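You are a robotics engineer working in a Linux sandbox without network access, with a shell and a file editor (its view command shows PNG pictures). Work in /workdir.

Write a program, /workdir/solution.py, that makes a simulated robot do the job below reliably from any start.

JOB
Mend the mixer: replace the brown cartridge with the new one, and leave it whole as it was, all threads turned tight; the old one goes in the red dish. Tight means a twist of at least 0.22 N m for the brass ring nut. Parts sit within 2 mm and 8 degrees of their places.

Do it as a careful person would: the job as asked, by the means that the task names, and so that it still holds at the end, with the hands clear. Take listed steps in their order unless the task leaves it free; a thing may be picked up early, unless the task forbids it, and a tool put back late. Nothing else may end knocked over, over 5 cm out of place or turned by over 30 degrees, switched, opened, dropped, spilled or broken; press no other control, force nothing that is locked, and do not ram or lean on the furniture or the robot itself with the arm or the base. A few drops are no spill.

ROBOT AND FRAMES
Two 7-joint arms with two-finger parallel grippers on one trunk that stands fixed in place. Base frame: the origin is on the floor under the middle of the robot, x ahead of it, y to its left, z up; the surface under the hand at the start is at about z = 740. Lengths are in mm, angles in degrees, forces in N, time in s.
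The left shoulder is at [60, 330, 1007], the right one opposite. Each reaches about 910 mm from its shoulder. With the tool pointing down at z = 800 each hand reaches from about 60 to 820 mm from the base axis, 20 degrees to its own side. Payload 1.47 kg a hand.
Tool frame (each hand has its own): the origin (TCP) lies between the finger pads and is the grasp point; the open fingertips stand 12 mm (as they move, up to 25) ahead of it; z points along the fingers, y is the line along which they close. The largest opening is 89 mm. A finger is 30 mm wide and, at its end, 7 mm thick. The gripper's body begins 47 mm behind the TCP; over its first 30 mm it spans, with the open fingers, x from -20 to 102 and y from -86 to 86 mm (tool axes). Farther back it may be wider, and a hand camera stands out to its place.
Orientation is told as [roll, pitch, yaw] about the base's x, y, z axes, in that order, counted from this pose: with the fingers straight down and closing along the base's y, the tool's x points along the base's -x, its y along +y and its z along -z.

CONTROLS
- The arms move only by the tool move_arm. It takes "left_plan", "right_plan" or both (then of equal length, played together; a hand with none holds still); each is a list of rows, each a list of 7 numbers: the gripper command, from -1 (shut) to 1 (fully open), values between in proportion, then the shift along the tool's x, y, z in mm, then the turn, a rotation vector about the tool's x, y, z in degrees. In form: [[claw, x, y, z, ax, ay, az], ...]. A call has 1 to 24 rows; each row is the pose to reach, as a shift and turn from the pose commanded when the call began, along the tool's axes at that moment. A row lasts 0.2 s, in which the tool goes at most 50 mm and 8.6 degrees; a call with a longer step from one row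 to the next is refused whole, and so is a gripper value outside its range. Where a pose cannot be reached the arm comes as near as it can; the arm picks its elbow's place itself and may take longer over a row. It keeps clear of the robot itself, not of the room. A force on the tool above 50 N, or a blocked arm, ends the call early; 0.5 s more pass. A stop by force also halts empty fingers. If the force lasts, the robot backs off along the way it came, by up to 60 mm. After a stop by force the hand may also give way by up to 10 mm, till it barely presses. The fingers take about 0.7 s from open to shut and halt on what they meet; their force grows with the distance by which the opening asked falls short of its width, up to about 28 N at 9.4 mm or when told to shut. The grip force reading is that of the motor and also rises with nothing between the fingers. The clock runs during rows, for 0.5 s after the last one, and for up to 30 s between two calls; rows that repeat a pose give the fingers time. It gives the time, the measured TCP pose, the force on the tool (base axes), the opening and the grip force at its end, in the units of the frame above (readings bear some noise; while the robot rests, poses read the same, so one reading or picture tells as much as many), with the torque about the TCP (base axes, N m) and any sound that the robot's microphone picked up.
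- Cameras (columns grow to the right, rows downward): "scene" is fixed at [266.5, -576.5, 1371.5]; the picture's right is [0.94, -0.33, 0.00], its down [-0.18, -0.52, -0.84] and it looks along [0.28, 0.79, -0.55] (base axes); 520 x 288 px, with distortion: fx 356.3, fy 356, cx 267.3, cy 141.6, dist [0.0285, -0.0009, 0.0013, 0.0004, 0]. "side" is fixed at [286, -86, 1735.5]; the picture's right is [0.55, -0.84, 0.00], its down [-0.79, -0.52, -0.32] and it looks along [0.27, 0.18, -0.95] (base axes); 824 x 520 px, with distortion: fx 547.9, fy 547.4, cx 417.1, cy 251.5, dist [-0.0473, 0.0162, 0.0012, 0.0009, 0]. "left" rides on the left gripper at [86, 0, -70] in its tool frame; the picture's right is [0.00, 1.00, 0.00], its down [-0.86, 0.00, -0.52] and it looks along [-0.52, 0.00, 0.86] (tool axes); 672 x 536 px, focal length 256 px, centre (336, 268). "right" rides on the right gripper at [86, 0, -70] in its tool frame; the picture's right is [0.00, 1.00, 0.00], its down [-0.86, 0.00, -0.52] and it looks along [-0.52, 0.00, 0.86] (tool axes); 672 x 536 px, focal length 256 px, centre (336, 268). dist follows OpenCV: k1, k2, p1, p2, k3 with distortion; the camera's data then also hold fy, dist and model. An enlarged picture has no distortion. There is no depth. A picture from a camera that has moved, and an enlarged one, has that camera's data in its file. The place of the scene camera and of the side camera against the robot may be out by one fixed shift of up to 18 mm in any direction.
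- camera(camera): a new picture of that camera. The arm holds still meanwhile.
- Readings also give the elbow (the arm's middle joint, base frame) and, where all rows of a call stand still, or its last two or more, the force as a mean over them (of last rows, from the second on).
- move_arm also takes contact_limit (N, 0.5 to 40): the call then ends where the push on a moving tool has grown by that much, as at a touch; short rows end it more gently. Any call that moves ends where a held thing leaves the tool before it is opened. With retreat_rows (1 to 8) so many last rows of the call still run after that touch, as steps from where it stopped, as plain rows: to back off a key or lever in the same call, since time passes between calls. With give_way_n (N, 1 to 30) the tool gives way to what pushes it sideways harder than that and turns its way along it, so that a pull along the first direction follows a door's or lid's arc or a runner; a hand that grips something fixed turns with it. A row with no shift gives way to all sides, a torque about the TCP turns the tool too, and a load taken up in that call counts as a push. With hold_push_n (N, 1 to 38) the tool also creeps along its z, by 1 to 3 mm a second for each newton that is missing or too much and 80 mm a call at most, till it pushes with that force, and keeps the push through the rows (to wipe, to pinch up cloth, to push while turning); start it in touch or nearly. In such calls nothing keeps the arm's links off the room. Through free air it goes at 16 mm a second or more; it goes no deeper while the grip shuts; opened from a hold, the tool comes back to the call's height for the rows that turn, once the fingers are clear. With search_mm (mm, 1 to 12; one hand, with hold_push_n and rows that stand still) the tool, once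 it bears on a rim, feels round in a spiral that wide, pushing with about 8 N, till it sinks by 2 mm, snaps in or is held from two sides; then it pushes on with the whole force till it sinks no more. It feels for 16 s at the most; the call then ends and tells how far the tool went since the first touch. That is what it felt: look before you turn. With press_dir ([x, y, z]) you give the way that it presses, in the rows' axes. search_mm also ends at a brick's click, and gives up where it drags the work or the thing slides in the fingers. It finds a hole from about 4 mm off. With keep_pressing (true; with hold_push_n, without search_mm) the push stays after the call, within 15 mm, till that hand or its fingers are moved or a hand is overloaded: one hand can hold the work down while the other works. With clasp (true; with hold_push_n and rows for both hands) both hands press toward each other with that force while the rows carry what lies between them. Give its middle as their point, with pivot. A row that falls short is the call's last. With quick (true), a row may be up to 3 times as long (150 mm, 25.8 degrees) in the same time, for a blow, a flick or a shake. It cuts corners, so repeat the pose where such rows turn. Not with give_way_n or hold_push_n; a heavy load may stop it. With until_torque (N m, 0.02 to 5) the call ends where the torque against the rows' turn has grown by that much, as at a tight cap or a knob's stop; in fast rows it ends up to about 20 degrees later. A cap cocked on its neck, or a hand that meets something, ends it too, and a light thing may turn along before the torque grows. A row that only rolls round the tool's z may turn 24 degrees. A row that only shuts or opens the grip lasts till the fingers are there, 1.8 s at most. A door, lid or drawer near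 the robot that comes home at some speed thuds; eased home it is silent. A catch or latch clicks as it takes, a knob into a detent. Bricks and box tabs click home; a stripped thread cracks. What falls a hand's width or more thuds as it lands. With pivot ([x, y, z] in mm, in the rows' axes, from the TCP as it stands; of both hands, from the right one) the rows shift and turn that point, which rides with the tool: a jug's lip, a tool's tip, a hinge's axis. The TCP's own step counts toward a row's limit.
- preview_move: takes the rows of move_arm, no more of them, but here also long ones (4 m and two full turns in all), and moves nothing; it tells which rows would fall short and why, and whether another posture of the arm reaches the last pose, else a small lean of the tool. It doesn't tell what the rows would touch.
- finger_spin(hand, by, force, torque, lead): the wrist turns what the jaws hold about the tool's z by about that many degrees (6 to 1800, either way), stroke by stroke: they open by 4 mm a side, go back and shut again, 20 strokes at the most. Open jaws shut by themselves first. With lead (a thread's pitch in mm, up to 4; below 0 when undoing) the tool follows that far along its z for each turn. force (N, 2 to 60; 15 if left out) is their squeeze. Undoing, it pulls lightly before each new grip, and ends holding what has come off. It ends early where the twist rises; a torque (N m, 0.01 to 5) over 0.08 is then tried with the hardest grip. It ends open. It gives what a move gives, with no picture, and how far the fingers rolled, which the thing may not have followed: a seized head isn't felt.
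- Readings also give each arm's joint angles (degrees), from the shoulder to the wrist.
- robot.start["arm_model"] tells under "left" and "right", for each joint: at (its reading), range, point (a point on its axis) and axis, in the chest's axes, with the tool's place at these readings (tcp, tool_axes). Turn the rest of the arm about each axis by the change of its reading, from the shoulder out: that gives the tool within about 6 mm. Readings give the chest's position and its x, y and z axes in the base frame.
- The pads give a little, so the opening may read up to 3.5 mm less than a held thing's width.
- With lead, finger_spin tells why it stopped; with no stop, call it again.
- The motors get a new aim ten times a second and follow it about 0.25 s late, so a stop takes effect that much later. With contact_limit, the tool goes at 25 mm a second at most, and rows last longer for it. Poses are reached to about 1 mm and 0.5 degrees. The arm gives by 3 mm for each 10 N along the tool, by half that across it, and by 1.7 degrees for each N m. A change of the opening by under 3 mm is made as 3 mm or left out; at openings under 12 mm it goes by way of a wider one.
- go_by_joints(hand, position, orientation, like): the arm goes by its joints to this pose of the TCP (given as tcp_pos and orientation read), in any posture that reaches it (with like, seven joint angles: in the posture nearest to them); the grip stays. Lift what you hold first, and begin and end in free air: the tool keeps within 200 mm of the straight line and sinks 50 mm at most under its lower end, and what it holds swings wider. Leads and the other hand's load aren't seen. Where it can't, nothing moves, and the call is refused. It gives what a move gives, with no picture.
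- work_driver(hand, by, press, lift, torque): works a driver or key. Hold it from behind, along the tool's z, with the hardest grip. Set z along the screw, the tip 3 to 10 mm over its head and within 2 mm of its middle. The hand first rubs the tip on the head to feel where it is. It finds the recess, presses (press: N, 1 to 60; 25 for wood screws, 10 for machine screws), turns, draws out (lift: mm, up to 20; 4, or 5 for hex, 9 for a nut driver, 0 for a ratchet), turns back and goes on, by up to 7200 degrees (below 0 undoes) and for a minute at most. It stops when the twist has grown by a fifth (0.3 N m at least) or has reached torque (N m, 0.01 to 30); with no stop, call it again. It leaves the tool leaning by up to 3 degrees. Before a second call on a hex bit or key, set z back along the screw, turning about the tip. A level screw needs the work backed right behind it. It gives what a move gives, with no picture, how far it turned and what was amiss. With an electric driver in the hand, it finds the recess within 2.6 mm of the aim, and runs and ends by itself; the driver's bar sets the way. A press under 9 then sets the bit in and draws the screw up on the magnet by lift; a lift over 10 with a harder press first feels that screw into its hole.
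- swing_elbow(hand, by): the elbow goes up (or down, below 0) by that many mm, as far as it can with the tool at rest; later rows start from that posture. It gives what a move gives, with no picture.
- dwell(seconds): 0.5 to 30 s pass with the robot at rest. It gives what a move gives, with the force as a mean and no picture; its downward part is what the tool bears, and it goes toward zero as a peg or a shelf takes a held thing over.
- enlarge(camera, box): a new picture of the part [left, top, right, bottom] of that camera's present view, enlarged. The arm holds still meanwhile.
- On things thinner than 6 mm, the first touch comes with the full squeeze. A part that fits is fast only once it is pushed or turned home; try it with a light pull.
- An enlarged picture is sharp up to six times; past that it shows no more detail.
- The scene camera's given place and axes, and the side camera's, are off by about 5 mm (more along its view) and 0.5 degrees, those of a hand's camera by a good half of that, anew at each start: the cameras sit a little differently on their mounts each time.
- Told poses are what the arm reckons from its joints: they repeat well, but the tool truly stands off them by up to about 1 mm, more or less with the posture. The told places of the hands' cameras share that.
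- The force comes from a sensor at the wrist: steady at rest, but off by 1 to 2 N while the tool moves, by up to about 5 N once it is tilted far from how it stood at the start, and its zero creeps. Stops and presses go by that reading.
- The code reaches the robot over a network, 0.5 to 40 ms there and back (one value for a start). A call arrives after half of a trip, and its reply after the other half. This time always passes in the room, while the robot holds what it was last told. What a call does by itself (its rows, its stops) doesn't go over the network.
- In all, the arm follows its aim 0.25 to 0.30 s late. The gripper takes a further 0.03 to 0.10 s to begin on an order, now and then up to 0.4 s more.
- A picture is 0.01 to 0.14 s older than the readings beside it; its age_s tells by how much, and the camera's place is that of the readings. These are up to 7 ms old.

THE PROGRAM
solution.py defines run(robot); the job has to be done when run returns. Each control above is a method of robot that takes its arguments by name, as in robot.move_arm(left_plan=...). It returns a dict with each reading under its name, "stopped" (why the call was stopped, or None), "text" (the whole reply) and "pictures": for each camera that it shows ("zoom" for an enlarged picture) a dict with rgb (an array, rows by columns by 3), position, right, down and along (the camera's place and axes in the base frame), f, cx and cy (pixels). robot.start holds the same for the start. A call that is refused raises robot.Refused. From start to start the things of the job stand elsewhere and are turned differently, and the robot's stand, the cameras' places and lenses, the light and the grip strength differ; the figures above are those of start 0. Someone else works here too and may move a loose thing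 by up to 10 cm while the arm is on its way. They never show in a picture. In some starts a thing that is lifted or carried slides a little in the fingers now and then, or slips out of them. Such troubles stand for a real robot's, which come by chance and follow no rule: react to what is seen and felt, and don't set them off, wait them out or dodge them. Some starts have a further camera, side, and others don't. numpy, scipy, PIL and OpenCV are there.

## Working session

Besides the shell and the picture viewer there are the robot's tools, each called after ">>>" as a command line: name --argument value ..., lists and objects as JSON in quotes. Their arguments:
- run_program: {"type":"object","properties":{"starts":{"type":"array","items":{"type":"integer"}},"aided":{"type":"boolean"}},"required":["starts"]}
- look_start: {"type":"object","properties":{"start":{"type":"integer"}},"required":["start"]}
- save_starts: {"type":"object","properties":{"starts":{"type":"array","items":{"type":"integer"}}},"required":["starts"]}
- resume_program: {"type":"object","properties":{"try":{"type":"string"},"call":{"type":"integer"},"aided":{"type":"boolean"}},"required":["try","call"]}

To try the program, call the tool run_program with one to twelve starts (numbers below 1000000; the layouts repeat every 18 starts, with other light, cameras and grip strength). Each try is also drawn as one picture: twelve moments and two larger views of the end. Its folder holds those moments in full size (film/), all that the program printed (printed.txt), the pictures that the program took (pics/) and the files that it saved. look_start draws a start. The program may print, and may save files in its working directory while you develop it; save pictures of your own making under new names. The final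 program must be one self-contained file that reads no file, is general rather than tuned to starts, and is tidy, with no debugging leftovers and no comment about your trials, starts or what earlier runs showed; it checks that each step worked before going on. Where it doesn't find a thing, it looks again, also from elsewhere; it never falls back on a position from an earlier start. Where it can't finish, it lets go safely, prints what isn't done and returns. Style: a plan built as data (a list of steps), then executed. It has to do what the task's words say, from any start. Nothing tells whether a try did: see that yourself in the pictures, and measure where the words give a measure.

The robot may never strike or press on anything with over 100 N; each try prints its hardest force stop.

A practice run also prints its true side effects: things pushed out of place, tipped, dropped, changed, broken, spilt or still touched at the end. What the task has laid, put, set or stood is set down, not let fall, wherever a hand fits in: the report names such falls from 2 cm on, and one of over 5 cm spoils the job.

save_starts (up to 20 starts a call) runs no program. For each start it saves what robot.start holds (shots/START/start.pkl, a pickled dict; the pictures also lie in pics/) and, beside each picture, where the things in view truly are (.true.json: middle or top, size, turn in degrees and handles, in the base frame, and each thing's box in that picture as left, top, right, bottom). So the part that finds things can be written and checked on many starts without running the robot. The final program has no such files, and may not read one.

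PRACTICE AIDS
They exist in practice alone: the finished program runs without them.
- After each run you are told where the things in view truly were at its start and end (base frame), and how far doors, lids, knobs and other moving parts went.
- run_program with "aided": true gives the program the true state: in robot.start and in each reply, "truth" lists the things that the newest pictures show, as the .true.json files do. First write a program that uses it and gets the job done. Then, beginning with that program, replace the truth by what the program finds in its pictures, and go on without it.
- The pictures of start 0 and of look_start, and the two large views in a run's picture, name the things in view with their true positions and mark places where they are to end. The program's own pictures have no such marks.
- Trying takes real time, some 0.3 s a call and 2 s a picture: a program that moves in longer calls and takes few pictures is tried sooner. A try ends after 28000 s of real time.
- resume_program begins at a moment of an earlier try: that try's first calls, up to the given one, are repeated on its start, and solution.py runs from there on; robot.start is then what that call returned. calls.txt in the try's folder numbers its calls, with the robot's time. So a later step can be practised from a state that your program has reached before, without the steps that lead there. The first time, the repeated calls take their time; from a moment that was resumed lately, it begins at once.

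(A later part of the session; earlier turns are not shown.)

```bash
cd /workdir; cat src/a_head.py src/b_shapes.py src/c_vision.py
```

```text
"""Mend the mixer tap: take it apart, swap the cartridge and build it up again.

The hand cameras find every part by matching a small edge model of it, on the table as well
as between the fingers.  The job is the list of steps in PLAN, at the end of this file.
Lengths are in mm, angles in degrees, forces in N; a pose is a 4 x 4 matrix.
"""
import contextlib
import copy
import itertools
import math
from dataclasses import dataclass, replace

import cv2
import numpy as np
from scipy.optimize import least_squares
from scipy.spatial.transform import Rotation

TABLE = 740.0
BOARD = TABLE + 9
DISH_FLOOR = BOARD + 4
BLOCK_TOP = BOARD + 26
RIM = BOARD + 108
THREAD_PITCH = 1.5
MAX_OPENING = 89.0
STANDING, LYING, UPSIDE_DOWN = range(3)


class Trouble(Exception):
    """A step cannot be finished."""


# ---------------------------------------------------------------- geometry

def pose(at=(0, 0, 0), yaw=0.0, pitch=0.0, roll=0.0):
    result = np.eye(4)
    result[:3, :3] = Rotation.from_euler('xyz', [roll, pitch, yaw], degrees=True).as_matrix()
    result[:3, 3] = at
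    return result


def tool_pose(at, yaw=0.0, pitch=0.0, roll=0.0):
    """The pose of a hand; with all angles zero its fingers point straight down."""
    return pose(at, yaw, pitch, roll) @ np.diag([-1.0, 1.0, -1.0, 1.0])


def tool_angles(tool):
    """Yaw, pitch and roll of a hand."""
    upright = tool[:3, :3] @ np.diag([-1.0, 1.0, -1.0])
    return Rotation.from_matrix(upright).as_euler('xyz', degrees=True)[::-1]


def moved(frame, shift=(0, 0, 0), turn=(0, 0, 0)):
    """The frame shifted, and turned about its own origin, along the outer axes."""
    result = frame.copy()
    result[:3, :3] = Rotation.from_rotvec(turn, degrees=True).as_matrix() @ frame[:3, :3]
    result[:3, 3] += shift
    return result


def apply(frame, points):
    return np.asarray(points, float) @ frame[:3, :3].T + frame[:3, 3]


def inverse(frame):
    return np.linalg.inv(frame)


def place_of(frame):
    return frame[:3, 3].copy()


def heading(frame):
    return math.degrees(math.atan2(frame[1, 0], frame[0, 0]))


def tilt(frame):
    return math.degrees(math.acos(np.clip(frame[2, 2], -1, 1)))


def attitude(frame):
    """By how many quarter turns a part is tipped over: STANDING, LYING or UPSIDE_DOWN."""
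    return round(tilt(frame) / 90)


def axis_heading(frame):
    """The way that a lying part's top points."""
    return math.degrees(math.atan2(frame[1, 2], frame[0, 2]))


def raised(frame, height):
    result = frame.copy()
    result[..., 2, 3] += height
    return result


def turn_between(one, other):
    """The rotation vector that turns one frame into the other, along the outer axes."""
    return Rotation.from_matrix(other[:3, :3] @ one[:3, :3].T).as_rotvec(degrees=True)


def differ(one, other, shift, turn):
    return (np.linalg.norm(place_of(other) - place_of(one)) > shift
            or np.linalg.norm(turn_between(one, other)) > turn)


def straight(start, goal, step=40.0, turn=8.0):
    """Poses from start to goal, at most step and turn apart."""
    shift, rotation = place_of(goal) - place_of(start), turn_between(start, goal)
    count = math.ceil(max(np.linalg.norm(shift) / step, np.linalg.norm(rotation) / turn, 1))
    return [moved(start, shift * k / count, rotation * k / count) for k in range(1, count + 1)]


def apart(one, other):
    """Level distance between the origins of two frames."""
    return float(np.linalg.norm(one[:2, 3] - other[:2, 3]))


def wrap(angle, period=360.0):
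    return (angle + period / 2) % period - period / 2


def span(half, step):
    return np.arange(-round(half / step), round(half / step) + 1) * step


def grid(*axes):
    return np.stack(np.meshgrid(*axes, indexing='ij'), -1).reshape(-1, len(axes)).astype(float)


def level(angle, radius=1.0):
    angle = np.radians(angle)
    return np.stack([np.cos(angle), np.sin(angle), 0 * angle], -1) * radius


# ---------------------------------------------------------------- models of the things
# A model's origin is the middle of its foot; x points along its handle, key or spout.

def ring(radius, z, corners=48, at=(0, 0)):
    return polygon(level(np.arange(corners) * 360 / corners, radius) + [*at, z])


def polygon(points):
    return list(zip(points, np.roll(points, -1, axis=0)))


def rectangle(x0, x1, half_width, z):
    return polygon([(x0, -half_width, z), (x1, -half_width, z), (x1, half_width, z), (x0, half_width, z)])


def mirrored(start, end):
    return [(start, end), (np.multiply(start, (1, -1, 1)), np.multiply(end, (1, -1, 1)))]


@dataclass
class Shape:
    """Edges to look for, and the solids that may hide them."""
    edges: list
    walls: list = ()      # (radius, z0, z1): round walls, seen by their outline
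    tubes: list = ()      # (inner radius, outer radius, z0, z1)
    boxes: list = ()      # (lowest corner, highest corner)

    def outline(self, eye, spacing):
        """Points on the edges that show from eye, and the edges' directions there."""
        segments = list(self.edges)
        bearing = math.degrees(math.atan2(eye[1], eye[0]))
        for radius, z0, z1 in self.walls:
            graze = math.degrees(math.acos(min(1.0, radius / math.hypot(*eye[:2]))))
            for foot in level(bearing + np.array([-graze, graze]), radius):
                segments.append((foot + (0, 0, z0), foot + (0, 0, z1)))
        start, end = np.array(segments, float).transpose(1, 0, 2)
        length = np.linalg.norm(end - start, axis=1)
        marks = np.arange(spacing / 2, length.sum(), spacing)
        index = np.searchsorted(np.cumsum(length), marks)
        along = (end - start)[index] / length[index, None]
        points = end[index] - along * (np.cumsum(length)[index] - marks)[:, None]
        shown = self.shows(points, eye)
        return points[shown], along[shown]

    def shows(self, points, eye):
        ray = (eye - points) / np.linalg.norm(eye - points, axis=1, keepdims=True)
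        probe = points[:, None] + ray[:, None] * np.geomspace(1, 90, 40)[:, None]
        radius, z = np.hypot(probe[..., 0], probe[..., 1]), probe[..., 2]
        hidden = np.zeros(z.shape, bool)
        for inner, outer, z0, z1 in self.tubes:
            hidden |= (radius >= inner) & (radius < outer - 0.3) & (z > z0) & (z < z1 - 0.2)
        for low, high in self.boxes:
            hidden |= ((probe > np.add(low, 0.2)) & (probe < np.subtract(high, 0.2))).all(-1)
        return ~hidden.any(1)


def cartridge(edges, walls=(), boxes=()):
    rings = ring(17.5, 0.5) + ring(17.5, 28.9) + ring(12, 30) + ring(12, 54.9) + ring(11.1, 56)
    return Shape(rings + edges, [(17.5, 1, 29), (12, 30, 55), *walls], [(0, 17.5, 0, 29.3), (0, 12, 0, 55.3)],
                 [((-5, -5, 55), (5, 5, 74)), *boxes])


DOTS = np.array([(10, -5, 26.2), (10, 5, 26.2)])      # the lever's red dot and its blue dot
KEY_SPOTS = np.array([(17.8, -2, 30), (17.8, 2, 30), (19, 0, 8), (19, 0, 16), (19, 0, 24)])
SHOULDER_SPOTS = level(np.arange(0, 360, 45), 14.5) + (0, 0, 30)
BODY_SPOTS = np.vstack([SHOULDER_SPOTS, SHOULDER_SPOTS * (0.75, 0.75, 0.5)])
NECK_SPOTS = level(np.arange(0, 360, 45), 9.2) + (0, 0, 56)
STEM_EDGES = (rectangle(-5, 5, 5, 56) + rectangle(-3.9, 3.9, 3.9, 76)
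              + [((x, y, 56), (x, y, 72)) for x in (-5, 5) for y in (-5, 5)])
KEY_EDGES = mirrored((19, 4, 1), (19, 4, 29)) + [((16.2, -4, 30), (16.2, 4, 30))]

DOT_RINGS = Shape(ring(2.8, DOTS[0, 2], 12, DOTS[0, :2]) + ring(2.8, DOTS[1, 2], 12, DOTS[1, :2]))
HUB = Shape(ring(20.5, 26) + ring(22.5, 24), tubes=[(0, 22.5, 0, 24), (0, 20.5, 0, 26)])
LEVER = Shape(HUB.edges + DOT_RINGS.edges + mirrored((24, 10, 22.8), (82, 10, 22.8)),
              tubes=HUB.tubes, boxes=[((18, -8, 15), (84, 8, 25))])
DOME = Shape(ring(13.4, 20) + ring(22, 19.7) + ring(24.5, 16), tubes=[(14, 24.5, 0, 16), (14, 22, 0, 19.7)])
FALLEN_DOME = Shape(DOME.edges + ring(24.5, 0) + ring(21.4, 0) + ring(13.4, 17.5), [(24.5, 0, 16)],
                    [(21.7, 24.5, 0.2, 16), (19.5, 24.5, 5, 16), (18, 23, 14, 18), (13.8, 22, 17.7, 19.7)])
NUT = Shape(ring(12.7, 22.3, 12) + ring(19.9, 22.6, 12) + ring(20.2, 7.6),
            tubes=[(13.4, 19.2, 8, 22), (13.4, 20.2, 0, 7.6)])
ROUND_NUT = Shape(ring(12.4, 22.3) + ring(19.5, 22.6))
FALLEN_NUT = Shape(ROUND_NUT.edges + ring(20, 7.8) + ring(20.1, 0) + ring(14.5, 0) + ring(12.4, 1.2),
                   [(20.1, 0, 7.6), (19.5, 8, 22)], [(14.8, 20.1, 0.2, 7.8), (13, 19.3, 1.4, 22.3)])
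CARTRIDGE = cartridge(STEM_EDGES + KEY_EDGES, boxes=[((16, -4, 0), (19, 4, 30))])
ROUND_CARTRIDGE = cartridge([], walls=[(5.8, 57, 75)])
STEM = Shape(STEM_EDGES, boxes=CARTRIDGE.boxes)
MOUTH = Shape(ring(20.6, -0.4) + ring(24.5, -0.5))
NECK = Shape(ring(12, 54.9) + ring(11.1, 56) + STEM_EDGES, [(12, 38, 55)], CARTRIDGE.tubes, CARTRIDGE.boxes)
BLOCK = Shape(rectangle(-60, 100, 60, -82.6), tubes=[(0, 26, -80, 20)], boxes=[((0, -14, -60), (115, 14, -15))])
DISH = Shape(rectangle(-54, 54, 44, 21))
BOARD_TOP = Shape(rectangle(-100, 100, 265, 0))


@dataclass(eq=False)
class Kind:
    """What is known of a kind of part."""
    shape: Shape
    rough: Shape          # the same all round, for the first search
    fallen: Shape         # the same all round, for when it does not stand
    attitudes: int        # in how many of the attitudes it is looked for
    radius: float         # its axis' height when it lies
    bulk: list            # (x0, x1, radius, z0, z1): the room that it takes
    period: float         # the turn after which it looks alike; 0 if it is round
    spins: range          # turns of the hand about it at which the jaws can take it
    width: float          # the opening that the jaws read when they hold it
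    tips: float           # the fingertips' height over its foot when it is held,
    lowest: float         # and the least height of their corners
    seat: float           # its foot's height over the tap's rim when it is home,
    rest: float           # when it has been put on but not yet made fast,
    gate: float           # just before it enters the close fit,
    clear: float          # and when it is lifted clear of the tap
    pull: float           # the force that may be used to lift it off

    @property
    def height(self):
        return max(block[4] for block in self.bulk)

    def resting(self, how):
        """Its pose over its footing in this attitude."""
        return pose((0, 0, (0, self.radius, self.height)[how]), pitch=90 * how)

    def centred(self, how):
        """Its pose in this attitude with its middle over the origin."""
        return pose((-self.height / 2 * (how == LYING), 0, 0)) @ self.resting(how)

    def footing(self, frame):
        """A level frame on the floor under the part; x runs along the part if it lies."""
        how = attitude(frame)
        yaw = (heading(frame), axis_heading(frame), heading(frame) + 180)[how]
        return pose(place_of(frame) - place_of(self.resting(how)), yaw)

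    def seen_as(self, frame):
        """The kind as it is recognised in this pose: its turn is told only while it stands."""
        if attitude(frame) == STANDING:
            return self
        return replace(self, shape=self.fallen, rough=self.fallen, period=0)


LEVER_KIND = Kind(LEVER, HUB, HUB, 1, 22.5, [(0, 0, 22.5, 0, 26), (25, 75, 11, 14, 26)],
                  period=360, spins=range(-30, 31, 15), width=44.8, tips=4.5, lowest=2.5,
                  seat=21, rest=22, gate=36, clear=44, pull=16)
DOME_KIND = Kind(DOME, DOME, FALLEN_DOME, 3, 24.5, [(0, 0, 24.5, 0, 20)],
                 period=0, spins=range(-180, 180, 15), width=47.2, tips=5, lowest=2.5,
                 seat=0, rest=1, gate=19, clear=44, pull=16)
NUT_KIND = Kind(NUT, ROUND_NUT, FALLEN_NUT, 3, 20, [(0, 0, 20.5, 0, 23)],
                period=30, spins=range(-180, 180, 30), width=38.6, tips=7, lowest=2.5,
                seat=-8, rest=-3.5, gate=21, clear=44, pull=7)
CARTRIDGE_KIND = Kind(CARTRIDGE, ROUND_CARTRIDGE, ROUND_CARTRIDGE, 2, 17.5, [(0, 0, 19, 0, 30), (0, 0, 12, 30, 76)],
                      period=360, spins=range(-180, 180, 15), width=24, tips=41, lowest=32,
                      seat=-38, rest=-38, gate=-6, clear=7, pull=9)


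@dataclass(eq=False)
class Part:
    name: str
    kind: Kind
    blue: bool = False
    pose: np.ndarray = None           # none while it is carried or missing
    last_place: np.ndarray = None     # where to look first when it is missing


# ---------------------------------------------------------------- seeing

CAMERA_MOUNT = pose((86, 0, -70), pitch=-31.16) @ pose(yaw=90)


def hand_boxes(opening):
    """The palm, the fingers and their links as boxes in the tool frame."""
    half, tip = opening / 2, fingertip(opening)
    boxes = [((-25, -90, -90), (28, 90, -45))]
    for side in (-1, 1):
        for depth, back, front in ((8, 16, -1), (12, 38, 16), (20, 52, 37), (32, 62, 48), (45, 70, 58)):
            y0, y1 = sorted((side * half, side * (half + depth)))
            boxes.append(((-16, y0, tip - back), (16, y1, tip - front)))
    return boxes


def fingertip(opening):
    """How far the fingertips stand ahead of the TCP."""
    return float(np.interp(opening, [24, 40, 56, 70, 89], [25.4, 24.4, 22.2, 18.9, 12.6]))


class View:
    """A hand camera's picture with the camera's pose."""

    def __init__(self, picture, tool, mount, opening):
        self.rgb = np.asarray(picture['rgb'], np.float32)
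        self.focal = picture['f']
        self.centre = np.array([picture['cx'], picture['cy']])
        self.size = np.array(self.rgb.shape[1::-1])
        self.tool, self.mount, self.opening = tool, mount, opening
        self.fields = {}

    @property
    def camera(self):
        return self.tool @ self.mount

    def masked(self, kept):
        """The same view, faded to plain grey where kept goes from 1 to 0."""
        other = copy.copy(self)
        other.rgb, other.fields = (120 + (self.rgb - 120) * kept[..., None]).astype(np.float32), {}
        return other

    def project(self, points):
        local = apply(inverse(self.camera), points)
        return self.centre + self.focal * local[..., :2] / np.maximum(local[..., 2:], 1.0)

    def on_plane(self, pixels, z):
        rays = np.insert((np.asarray(pixels) - self.centre) / self.focal, 2, 1, axis=-1) @ self.camera[:3, :3].T
        eye = place_of(self.camera)
        return eye + rays * ((z - eye[2]) / np.minimum(rays[..., 2:], -1e-3))

    def scale(self, point):
        """Pixels for each mm at this point."""
        return self.focal / max(30.0, apply(inverse(self.camera), point)[2])

    def shows(self, points):
        """Whether the points are in the picture and not behind the hand."""
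        pixels = self.project(points)
        free = ((pixels > 1) & (pixels < self.size - 2)).all(-1)
        eye = place_of(self.mount)
        ray = apply(inverse(self.tool), points) - eye + 1e-9
        for corners in hand_boxes(self.opening):
            low, high = ((np.array(corner) - eye) / ray for corner in corners)
            free &= np.minimum(low, high).max(-1) > np.minimum(np.maximum(low, high).min(-1), 1)
        return free

    def sample(self, pixels, image=None):
        count = pixels.size // 2
        sheet = np.zeros((count // 1000 + 1, 1000, 2), np.float32)
        sheet.reshape(-1, 2)[:count] = pixels.reshape(-1, 2)
        values = cv2.remap(self.rgb if image is None else image, sheet, None, cv2.INTER_LINEAR)
        return values.reshape(sheet.size // 2, -1)[:count].reshape(pixels.shape[:-1] + (-1,))

    def colours(self, points):
        return self.sample(self.project(points))

    def edge_field(self, blur):
        """Edge direction at each pixel as (cos, sin) of its double angle, short where it is weak."""
        blur = round(max(blur, 0.7), 1)
        if blur not in self.fields:
            image = cv2.GaussianBlur(np.log(self.rgb + 25), (0, 0), blur)
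            gx, gy = (cv2.Sobel(image, -1, *order, scale=blur / 8) for order in ((1, 0), (0, 1)))
            xx, yy, xy = (gx * gx).sum(2), (gy * gy).sum(2), (gx * gy).sum(2)
            self.fields[blur] = np.dstack([xx - yy, 2 * xy]) / (xx + yy + 0.04 ** 2)[..., None]
        return self.fields[blur]

    def edge_points(self, shape, frame, spacing):
        """A shape's visible edge points in the room, with the edges' normals in the picture."""
        points, along = shape.outline(apply(inverse(frame), place_of(self.camera)), spacing)
        points, ahead = apply(frame, points), apply(frame, points + 0.1 * along)
        tangent = self.project(ahead) - self.project(points)
        normal = tangent[:, ::-1] * (1, -1) / (np.linalg.norm(tangent, axis=1, keepdims=True) + 1e-9)
        return points, normal

    def scores(self, shape, frame, shifts, step, wary=False):
        """How well the shape's edges are met (1 at best) for each shift; wary gives no credit for mere stripes."""
        scale = self.scale(place_of(frame))
        points, normal = self.edge_points(shape, frame, max(1.5, 2 / scale, step))
        shown = self.shows(points) | (np.abs(shifts).max() > 15)
        count = max(shown.sum(), 0.7 * len(shown), 1)
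        if not shown.any():
            return np.zeros(len(shifts))
        points, (nx, ny) = points[shown], normal[shown].T
        found = self.sample(self.project(points + shifts[:, None]), self.edge_field(0.6 * step * scale))
        wanted = np.c_[nx * nx - ny * ny, 2 * nx * ny]
        return np.tensordot(found, wanted - wary * wanted.mean(0)) / count

    def score(self, shape, frame):
        return float(self.scores(shape, frame, np.zeros((1, 3)), 0.6)[0])

    def scan(self, shape, frames, shifts, step, wary=False):
        """The best shift of each frame, as (score, frame), best first."""
        found = []
        for frame in frames:
            scores = self.scores(shape, frame, shifts, step, wary)
            found.append((float(scores.max()), moved(frame, shifts[scores.argmax()])))
        return sorted(found, key=lambda hit: -hit[0])

    def refine(self, shape, frame, slack, axes=np.eye(3), reaches=(2, 1.4, 1, 0.7, 0.5, 0.5)):
        """Pull the shape onto the picture's edges; slack holds three shifts and three turns along axes."""
        image = np.log(self.rgb + 25)
        scale = self.scale(place_of(frame))
        change = np.zeros(6)

        def changed(by):
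            return moved(frame, axes @ by[:3], axes @ by[3:])

        for reach in reaches:
            now = changed(change)
            points, normal = self.edge_points(shape, now, max(0.7, 1.5 / scale))
            shown = self.shows(points)
            if shown.sum() < 12:
                break
            points, normal = points[shown], normal[shown]
            pixels = self.project(points)
            reach = max(reach * scale, 1.5)
            offsets = np.linspace(-1.5, 1.5, 25) * reach
            soft = cv2.GaussianBlur(image, (0, 0), max(0.6, reach / 5))
            profile = self.sample(pixels[:, None] + normal[:, None] * offsets[:, None], soft)
            slope = np.linalg.norm(np.gradient(profile, axis=1), axis=2)
            peak = (slope >= np.roll(slope, 1, 1)) & (slope >= np.roll(slope, -1, 1))
            peak[:, [0, -1]] = False
            merit = peak * np.sqrt(slope) * np.exp(-0.5 * (offsets / reach) ** 2)
            best, rows = merit.argmax(1).clip(1, 23), np.arange(len(points))
            before, top, after = (slope[rows, best + k] for k in (-1, 0, 1))
            fraction = (0.5 * (after - before) / np.maximum(2 * top - before - after, 1e-9)).clip(-0.5, 0.5)
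            miss = (offsets[best] + fraction * reach / 8) / scale
            weight = peak.any(1) * top ** 2 / (top ** 2 + 0.015 ** 2)
            local = apply(inverse(now), points)
            jacobian = np.stack([((self.project(apply(changed(change + 0.01 * unit), local)) - pixels)
                                  * normal).sum(1) / 0.01 / scale for unit in np.eye(6)], 1)
            stiffness, step = np.diag(np.asarray(slack, float) ** -2), np.zeros(6)
            for _ in range(5):
                trust = weight / (1 + ((miss - jacobian @ step) / (0.35 * reach / scale)) ** 2) / 0.7 ** 2
                step = np.linalg.solve(jacobian.T * trust @ jacobian + stiffness,
                                       jacobian.T * trust @ miss - stiffness @ change)
            change = change + step
        return changed(change)
```

```bash
cd /workdir; cat src/d_find.py src/e_arm.py
```

```text
# ---------------------------------------------------------------- finding things in a view
# Each finder gives a score and a pose.

CERTAIN = 0.72            # the score that leaves no doubt,
SURE = 0.55               # the score that a thing needs when it is searched for,
LIKELY = 0.47             # and when it is seen where it is expected


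def redness(rgb):
    return (rgb[..., 0] - np.maximum(rgb[..., 1], rgb[..., 2])) / (rgb.sum(-1) + 40)


def blueness(rgb):
    return (rgb[..., 1] + rgb[..., 2] - 2 * rgb[..., 0]) / (rgb.sum(-1) + 40)


def best(hits):
    return max(hits, key=lambda hit: hit[0], default=(0.0, None))


def flat_shifts(half, step):
    return grid(span(half, step), span(half, step), [0])


def patches(view, mask, z, least):
    """Level frames on the mask's patches of at least that area, long side along x, largest first."""
    mask = cv2.morphologyEx(mask.astype(np.uint8), cv2.MORPH_OPEN, np.ones((3, 3), np.uint8))
    found = []
    for outline in cv2.findContours(mask, cv2.RETR_EXTERNAL, cv2.CHAIN_APPROX_NONE)[0]:
        points = view.on_plane(outline[:, 0], z)[:, :2].astype(np.float32)
        middle, (length, width), angle = cv2.minAreaRect(points)
        if least < cv2.contourArea(points) and max(length, width) < 700 and np.abs(points).max() < 1300:
            found.append((cv2.contourArea(points), pose((*middle, z), angle + 90 * (width > length))))
    return [frame for _, frame in sorted(found, key=lambda patch: -patch[0])]


def find_flat(view, shape, guess, reach, turn, rise=0):
    """A large level thing within reach, turn and rise of the guess."""
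    frame = guess
    for half, step, sweep, twist, height in ((reach, 4, turn, 3, 0), (4 + rise / 2, 1, 3, 1, rise)):
        frames = [frame @ pose(yaw=yaw) for yaw in span(sweep, twist)]
        frame = view.scan(shape, frames, grid(span(half, step), span(half, step), span(height, 2)), step)[0][1]
    frame = view.refine(shape, frame, (5, 5, 0.01 + rise, 0.01, 0.01, 5))
    return float(view.scores(shape, frame, np.zeros((1, 3)), 1.5)[0]), frame


def find_board(view):
    rgb = cv2.GaussianBlur(view.rgb, (0, 0), 1.5)
    hits = []
    for patch in patches(view, (blueness(rgb) > 0.12) & (rgb[..., 2] > rgb[..., 0] * 1.25), BOARD, 12000)[:3]:
        facing = wrap(heading(patch) + 90, 180) + 180
        hits.append(find_flat(view, BOARD_TOP, pose(place_of(patch), facing), 180, 9))
    return best(hits)


def find_dish(view, board):
    red = redness(cv2.GaussianBlur(view.rgb, (0, 0), 1.5))
    reds = view.masked(np.interp(red, [0.11, 0.19], [0, 1]))
    hits = []
    for patch in patches(view, red > 0.17, BOARD + 15, 700)[:3]:
        x, y, _ = place_of(inverse(board) @ patch)
        guess = pose((*patch[:2, 3], BOARD if abs(x) < 110 and abs(y) < 275 else TABLE), heading(patch))
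        score, frame = find_flat(reds, DISH, guess, 48, 90)
        if np.median(redness(view.colours(apply(frame, grid([-40, 0, 40], [-32, 32], [12]))))) > 0.06:
            hits.append((score, frame))
    return best(hits)


def has_its_colours(view, part, frame, spots=BODY_SPOTS):
    if part.kind is LEVER_KIND:
        red, blue = blueness(view.colours(apply(frame, DOTS)))
        return blue - red > 0.08
    if part.kind is CARTRIDGE_KIND:
        return (np.percentile(blueness(view.colours(apply(frame, spots))), 70) > 0.2) == part.blue
    return True


def turned_to_key(view, frame):
    """Of the turns at which a cartridge's square stem looks about the same, the one with the red key at x."""
    def evidence(turned):
        spots = apply(turned, KEY_SPOTS)
        shown = view.shows(spots) & CARTRIDGE.shows(KEY_SPOTS, apply(inverse(turned), place_of(view.camera)))
        if not shown.any():
            return 0.06
        return np.percentile(redness(view.colours(spots[shown])), 75) - max(body, 0) + 0.04 * (shown.sum() < 3)

    body = np.median(redness(view.colours(apply(frame, SHOULDER_SPOTS))))
    return max((frame @ pose(yaw=yaw + off) for off in (0, -12, 12) for yaw in (0, 90, 180, 270)), key=evidence)


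def best_spin(view, shape, frame, half):
    frames = [frame @ pose(yaw=yaw) for yaw in span(half, 3)]
    return view.scan(shape, frames, flat_shifts(2, 0.7), 0.7)[0][1]


def find_part(view, part, guess):
    """A part close to the guess, and in the same attitude."""
    kind, how = part.kind if part.kind is CARTRIDGE_KIND else part.kind.seen_as(guess), attitude(guess)
    slack = (5, 5, 0.2, 0.1, 0.1, 5 if how == LYING else 0.001)
    frames = [kind.footing(guess) @ kind.resting(how)]
    if how == LYING:
        middle = pose((0, 0, 0.4 * kind.height))
        frames = [moved(frames[0] @ middle, turn=(0, 0, yaw)) @ inverse(middle) for yaw in span(15, 3)]
    frame = view.refine(kind.rough, view.scan(kind.rough, frames, flat_shifts(9, 1), 1)[0][1], slack)
    if kind is CARTRIDGE_KIND:
        frame = turned_to_key(view, best_spin(view, STEM, frame, 45))
    if kind.period:
        frame = best_spin(view, kind.shape, frame, 24 if kind is CARTRIDGE_KIND else kind.period / 2)
        frame = view.refine(kind.shape, frame, slack[:5] + (5,))
    score = view.score(kind.shape, frame) * has_its_colours(view, part, frame)
    return score, kind.footing(frame) @ kind.resting(how)


def find_seated(view, shape, guess, period, rise=0.0, reach=7):
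    """A shape on the tap's axis."""
    frames = [guess @ pose(yaw=yaw) for yaw in span(min(period / 2, 15), 3)]
    shifts = grid(span(reach, 1), span(reach, 1), span(rise, 1))
    fits = [view.refine(shape, frame, (5, 5, 0.1 + rise, 0.05, 0.05, 5 if period else 0.001))
            for _, frame in view.scan(shape, frames, shifts, 1)[:2]]
    return best((view.score(shape, fit), fit) for fit in fits)


def find_on_tap(view, part, tap):
    """The part that is uppermost on the tap, or the bare mouth."""
    if part is None:
        return find_seated(view, MOUTH, tap, 0)
    kind = part.kind
    shape = NECK if kind is CARTRIDGE_KIND else kind.shape
    score, frame = find_seated(view, shape, part.pose, kind.period, 4 if kind is NUT_KIND else 0)
    return score * has_its_colours(view, part, frame, NECK_SPOTS), frame


def find_in_hand(view, kind, expected):
    """A held part, given where it would be had it not slid."""
    axes = view.tool[:3, :3]
    middle = (0, 0, kind.height * 0.75)
    for swing, spin, slide in ((12, 12, 8), (28, 42, 14)):
        frames = [moved(expected @ pose(yaw=yaw), turn=axes[:, 1] * pitch)
                  for yaw in span(min(spin, kind.period / 2), 6) for pitch in span(swing, 4)]
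        frames = [moved(frame, apply(expected, middle) - apply(frame, middle)) for frame in frames]
        shifts = grid(span(slide, 1), span(1, 1), span(slide, 1)) @ axes.T
        fits = [view.refine(kind.shape, frame, (5, 1, 5, 1, 5, 5 if kind.period else 0.001), axes)
                for _, frame in view.scan(kind.shape, frames, shifts, 1)[:4]]
        score, frame = best((view.score(kind.shape, fit), fit) for fit in fits)
        if score > SURE:
            break
    return score, frame


def candidates(view, part, how, around, room):
    """Likely poses of a part in this attitude, within a hand's length of a place and where no other thing is."""
    kind, hits = part.kind, []
    yaws = range(0, 360, 15) if how == LYING else [heading(room.tap)]
    stances = [pose(yaw=yaw) @ kind.centred(how) for yaw in yaws]
    shape, shifts = kind.seen_as(stances[0]).rough, flat_shifts(30, 2)
    for cell in flat_shifts(180, 60) + around * (1, 1, 0):
        floors = np.stack([room.floor(cell + shifts + margin) for margin in level(np.arange(0, 360, 90), 7)])
        for z in np.unique(floors):
            middles = cell + shifts + (0, 0, z + apply(stances[0], (0, 0, kind.height / 2))[2])
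            vacant = (floors == z).any(0) & room.vacant(middles, part) & view.shows(middles)
            for stance in stances:
                frame, open_ = moved(stance, cell + (0, 0, z)), vacant
                if kind is CARTRIDGE_KIND:
                    tint = blueness(view.colours(apply(frame, SHOULDER_SPOTS[::2]) + shifts[:, None]))
                    open_ = vacant & ((tint > 0.3 if part.blue else tint < -0.1).sum(1) >= 2)
                if open_.any():
                    hits += view.scan(shape, [frame], shifts[open_], 2, wary=True)
    chosen = []
    for score, frame in sorted(hits, key=lambda hit: -hit[0]):
        if score > 0.22 and len(chosen) < 5 and all(differ(frame, other, 8, 20) for other in chosen):
            chosen.append(frame)
    return chosen


# ---------------------------------------------------------------- the arms

UPPER_ARM, FOREARM = 299.0, 350.0
WRIST_BEHIND, WRIST_ASIDE = 247.0, 76.0
WRIST_ZERO = -176.0       # the last joint's angle when the camera is on the elbow's side
BERTH = 200.0             # how far a hand keeps from where the other one rests,
CRUISE = 980.0            # and the height at which it passes under it
ELBOW_UP = [0, -40, 0, 130, 0, 90, WRIST_ZERO + 30]
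BODY_BOXES = [((-22, -88, -77), (104, 88, -47)), ((-45, -70, -130), (104, 70, -100)),
              ((-50, -50, -300), (50, 50, -160))]


def unit(vectors):
    return vectors / (np.linalg.norm(vectors, axis=-1, keepdims=True) + 1e-9)


def lean_of(tools):
    return np.degrees(np.arccos(np.clip(-tools[..., 2, 2], -1, 1)))


def hand_points(*openings):
    """Points that fill the hand at these openings, in the tool frame."""
    boxes = [(box, 17) for opening in openings for box in hand_boxes(opening)[1:]]
    boxes += zip(BODY_BOXES, (26, 38, 50))
    return np.vstack([grid(*(np.linspace(a, b, math.ceil((b - a) / spacing) + 1) for a, b in zip(*box)))
                      for box, spacing in boxes])


def hand_corners(opening):
    return np.vstack([grid(*zip(*box)) for box in hand_boxes(opening)[1:] + BODY_BOXES])


def part_points(kind):
    return np.vstack([level(np.arange(0, 360, 45), radius) + (x, 0, z) for x0, x1, radius, z0, z1 in kind.bulk
                      for x in np.arange(x0, x1 + 1, 25) for z in (z0, z1)])


class Arm:
    """One arm with its gripper and its camera."""

    def __init__(self, robot, side):
        self.robot, self.side = robot, side
        self.sign = 1 if side == 'left' else -1
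        self.shoulder = np.add(robot.start['chest position'], (60, 330 * self.sign, 0))
        self.full_stretch = UPPER_ARM + FOREARM - 11
        self.reading = robot.start
        self.aim = self.tool
        self.claw = 1.0
        self.mount = CAMERA_MOUNT
        self.heard = ''
        self.held = None      # the part that it carries,
        self.hold = None      # that part's pose in the tool frame,
        self.model = None     # what it is recognised by,
        self.width = 0.0      # and its width between the jaws
        self.rest = self.upright(self.shoulder + (270, 0, 90), 30)

    @property
    def tool(self):
        roll, pitch, yaw = self.reading[self.side + '_orientation']
        return tool_pose(self.reading[self.side + '_tcp_pos'], yaw, pitch, roll)

    @property
    def opening(self):
        return self.reading[self.side + '_width']

    @property
    def force(self):
        return np.array(self.reading[self.side + '_ft_force'])

    @property
    def twist(self):
        return self.reading[self.side + '_ft_torque'][2]

    @property
    def wrist(self):
        return self.reading[self.side + '_joint angles'][6] - WRIST_ZERO

    @property
    def wound_up(self):
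        """Whether the shoulder's first joint has wandered far toward its end."""
        return abs(self.reading[self.side + '_joint angles'][0]) > 95

    def bearing(self, place):
        return np.degrees(np.arctan2(place[1] - self.shoulder[1], place[0] - self.shoulder[0]))

    def upright(self, place, wrist):
        """The hand pointing straight down at this place, with the wrist turned that far."""
        return tool_pose(place, self.bearing(place) + self.sign * wrist)

    def posture(self, tools):
        """For poses of the hand: the arm's stretch, the wrist's turn and the wrist's bend."""
        shoulder = np.einsum('...ji,...j->...i', tools[..., :3, :3], self.shoulder - tools[..., :3, 3])
        aside = unit(shoulder * (1, 1, 0))
        line = shoulder - aside * WRIST_ASIDE + (0, 0, WRIST_BEHIND)
        stretch, line, up = np.linalg.norm(line, axis=-1), unit(line), tools[..., 2, :3]
        up = unit(up - line * (up * line).sum(-1, keepdims=True))
        cos = np.clip((FOREARM ** 2 + stretch ** 2 - UPPER_ARM ** 2) / (2 * FOREARM * stretch), -1, 1)[..., None]
        elbow = line * cos + up * np.sqrt(1 - cos ** 2)
        wrist = np.degrees(self.sign * np.arctan2(elbow[..., 1], elbow[..., 0])) % 360
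        return stretch, wrist, np.degrees(np.arctan2((elbow * aside).sum(-1), -elbow[..., 2]))

    def strain(self, tools, leeway=0.0):
        """How awkward the poses are for the arm; infinite where they are out of its reach."""
        stretch, wrist, bend = self.posture(tools)
        other = place_of(self.rest)[:2] * (1, -1)
        berth = [np.linalg.norm(tools[..., :2, 3] - back * tools[..., :2, 2] - other, axis=-1) - BERTH
                 for back in (0, WRIST_BEHIND)]
        joints = [self.full_stretch - stretch, 165 - np.abs(wrist - 180), bend - 38, 165 - bend]
        slack = np.minimum.reduce(joints + berth)
        return np.where(slack >= -leeway, lean_of(tools) + np.maximum(14 - slack, 0), np.inf)

    def within_reach(self, tool):
        """The pose, leaned outward about the TCP if it is too far off as it is."""
        outward = level(self.bearing(place_of(tool)) - 90)
        leaned = (moved(tool, turn=outward * lean) for lean in range(12))
        return next((other for other in leaned if self.posture(other)[0] <= self.full_stretch + 3), tool)

    def winding(self, tools):
        """About the yaw of the poses, counted along the wrist's range."""
        return self.bearing(tools[..., :3, 3].T) + self.sign * self.posture(tools)[1]

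    def stance(self, tool, wrist=None):
        """A pose as six numbers: place, lean, and a yaw that is counted along the wrist's range."""
        lean = unit(np.cross((0, 0, -1), tool[:3, 2])) * lean_of(tool)
        wrist = self.posture(tool)[1] if wrist is None else wrist
        about = self.bearing(place_of(tool)) + self.sign * wrist
        return np.r_[place_of(tool), lean[:2], about + wrap(tool_angles(moved(tool, turn=-lean))[0] - about)]

    def sweep(self, start, end, step, turn):
        """Poses from one stance to another, drawn in where they would be out of reach."""
        change = end - start
        swing = np.linalg.norm(change[3:5]) + abs(change[5])
        count = math.ceil(max(np.linalg.norm(change[:3]) / step, swing / turn, 1))
        poses = []
        for stance in np.linspace(start, end, count + 1)[1:]:
            tool = moved(tool_pose(stance[:3], stance[5]), turn=(*stance[3:5], 0))
            excess = max(self.posture(tool)[0] - self.full_stretch - 4, 0)
            poses.append(moved(tool, level(self.bearing(stance), -1.15 * excess)))
        return poses

    def unfold(self):
        """Go to rest with the elbow straight up: from that posture the arm reaches all round."""
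        with contextlib.suppress(self.robot.Refused):
            self.reading = self.robot.go_by_joints(hand=self.side, position=place_of(self.rest).tolist(),
                                                   orientation=tool_angles(self.rest)[::-1].tolist(), like=ELBOW_UP)
        self.aim = self.tool

    def play(self, poses, **limits):
        """Go through the poses; tells why the arm stopped early, if it did."""
        while poses:
            rows = []
            for change in inverse(self.aim) @ np.array(poses[:24]):
                turn = Rotation.from_matrix(change[:3, :3]).as_rotvec(degrees=True)
                if np.linalg.norm(turn) > 150 and rows:
                    break
                rows.append([self.claw, *place_of(change).round(3).tolist(), *turn.round(3).tolist()])
            self.reading = self.robot.move_arm(**{self.side + '_plan': rows}, **limits)
            self.heard += str(self.reading.get('heard') or '')
            if self.reading['stopped']:
                self.aim = self.tool
                return self.reading['stopped']
            self.aim, poses = poses[len(rows) - 1], poses[len(rows):]
        return None

    def line(self, goal, step=30.0):
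        return self.play(straight(self.aim, goal, step))

    def touch(self, goal, force, step):
        """Go slowly toward the goal; tells whether something stopped the hand on the way."""
        return self.play(straight(self.aim, goal, step, 3), contact_limit=force) is not None

    def roll(self, angle, rise, step, **limits):
        """Turn about the upright through the TCP; tells why it stopped early, if it did."""
        shares = np.linspace(0, 1, math.ceil(abs(angle) / step + 1e-6) + 1)[1:]
        return self.play([moved(self.aim, (0, 0, rise * share), (0, 0, angle * share)) for share in shares], **limits)

    def settle(self, goal, within=0.7):
        """Take out what the readings show to be left of the way to the goal."""
        for _ in range(3):
            if not differ(self.tool, goal, within, 0.6):
                break
            self.aim = self.tool
            self.line(goal)

    def grip(self, opening):
        self.claw = float(np.clip(2 * opening / MAX_OPENING - 1, -1, 1))
        self.play([self.aim] * 2)

    def holds(self):
        return abs(self.opening - self.width) < 4

    def view(self, picture):
        return View(picture, self.tool, self.mount, self.opening)

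    def look(self):
        return self.view(self.robot.camera(camera=self.side)['pictures'][self.side])

    def look_closely(self, point, radius):
        """An enlarged picture of what lies within the radius of a point."""
        whole = self.view(self.robot.start['pictures'][self.side])
        half = np.clip(radius * whole.scale(point), 45, 260) * np.array([1.25, 1])
        middle = np.clip(whole.project(point), half, whole.size - half)
        box = np.r_[middle - half, middle + half].round().astype(int).tolist()
        return self.view(self.robot.enlarge(camera=self.side, box=box)['pictures']['zoom'])
```

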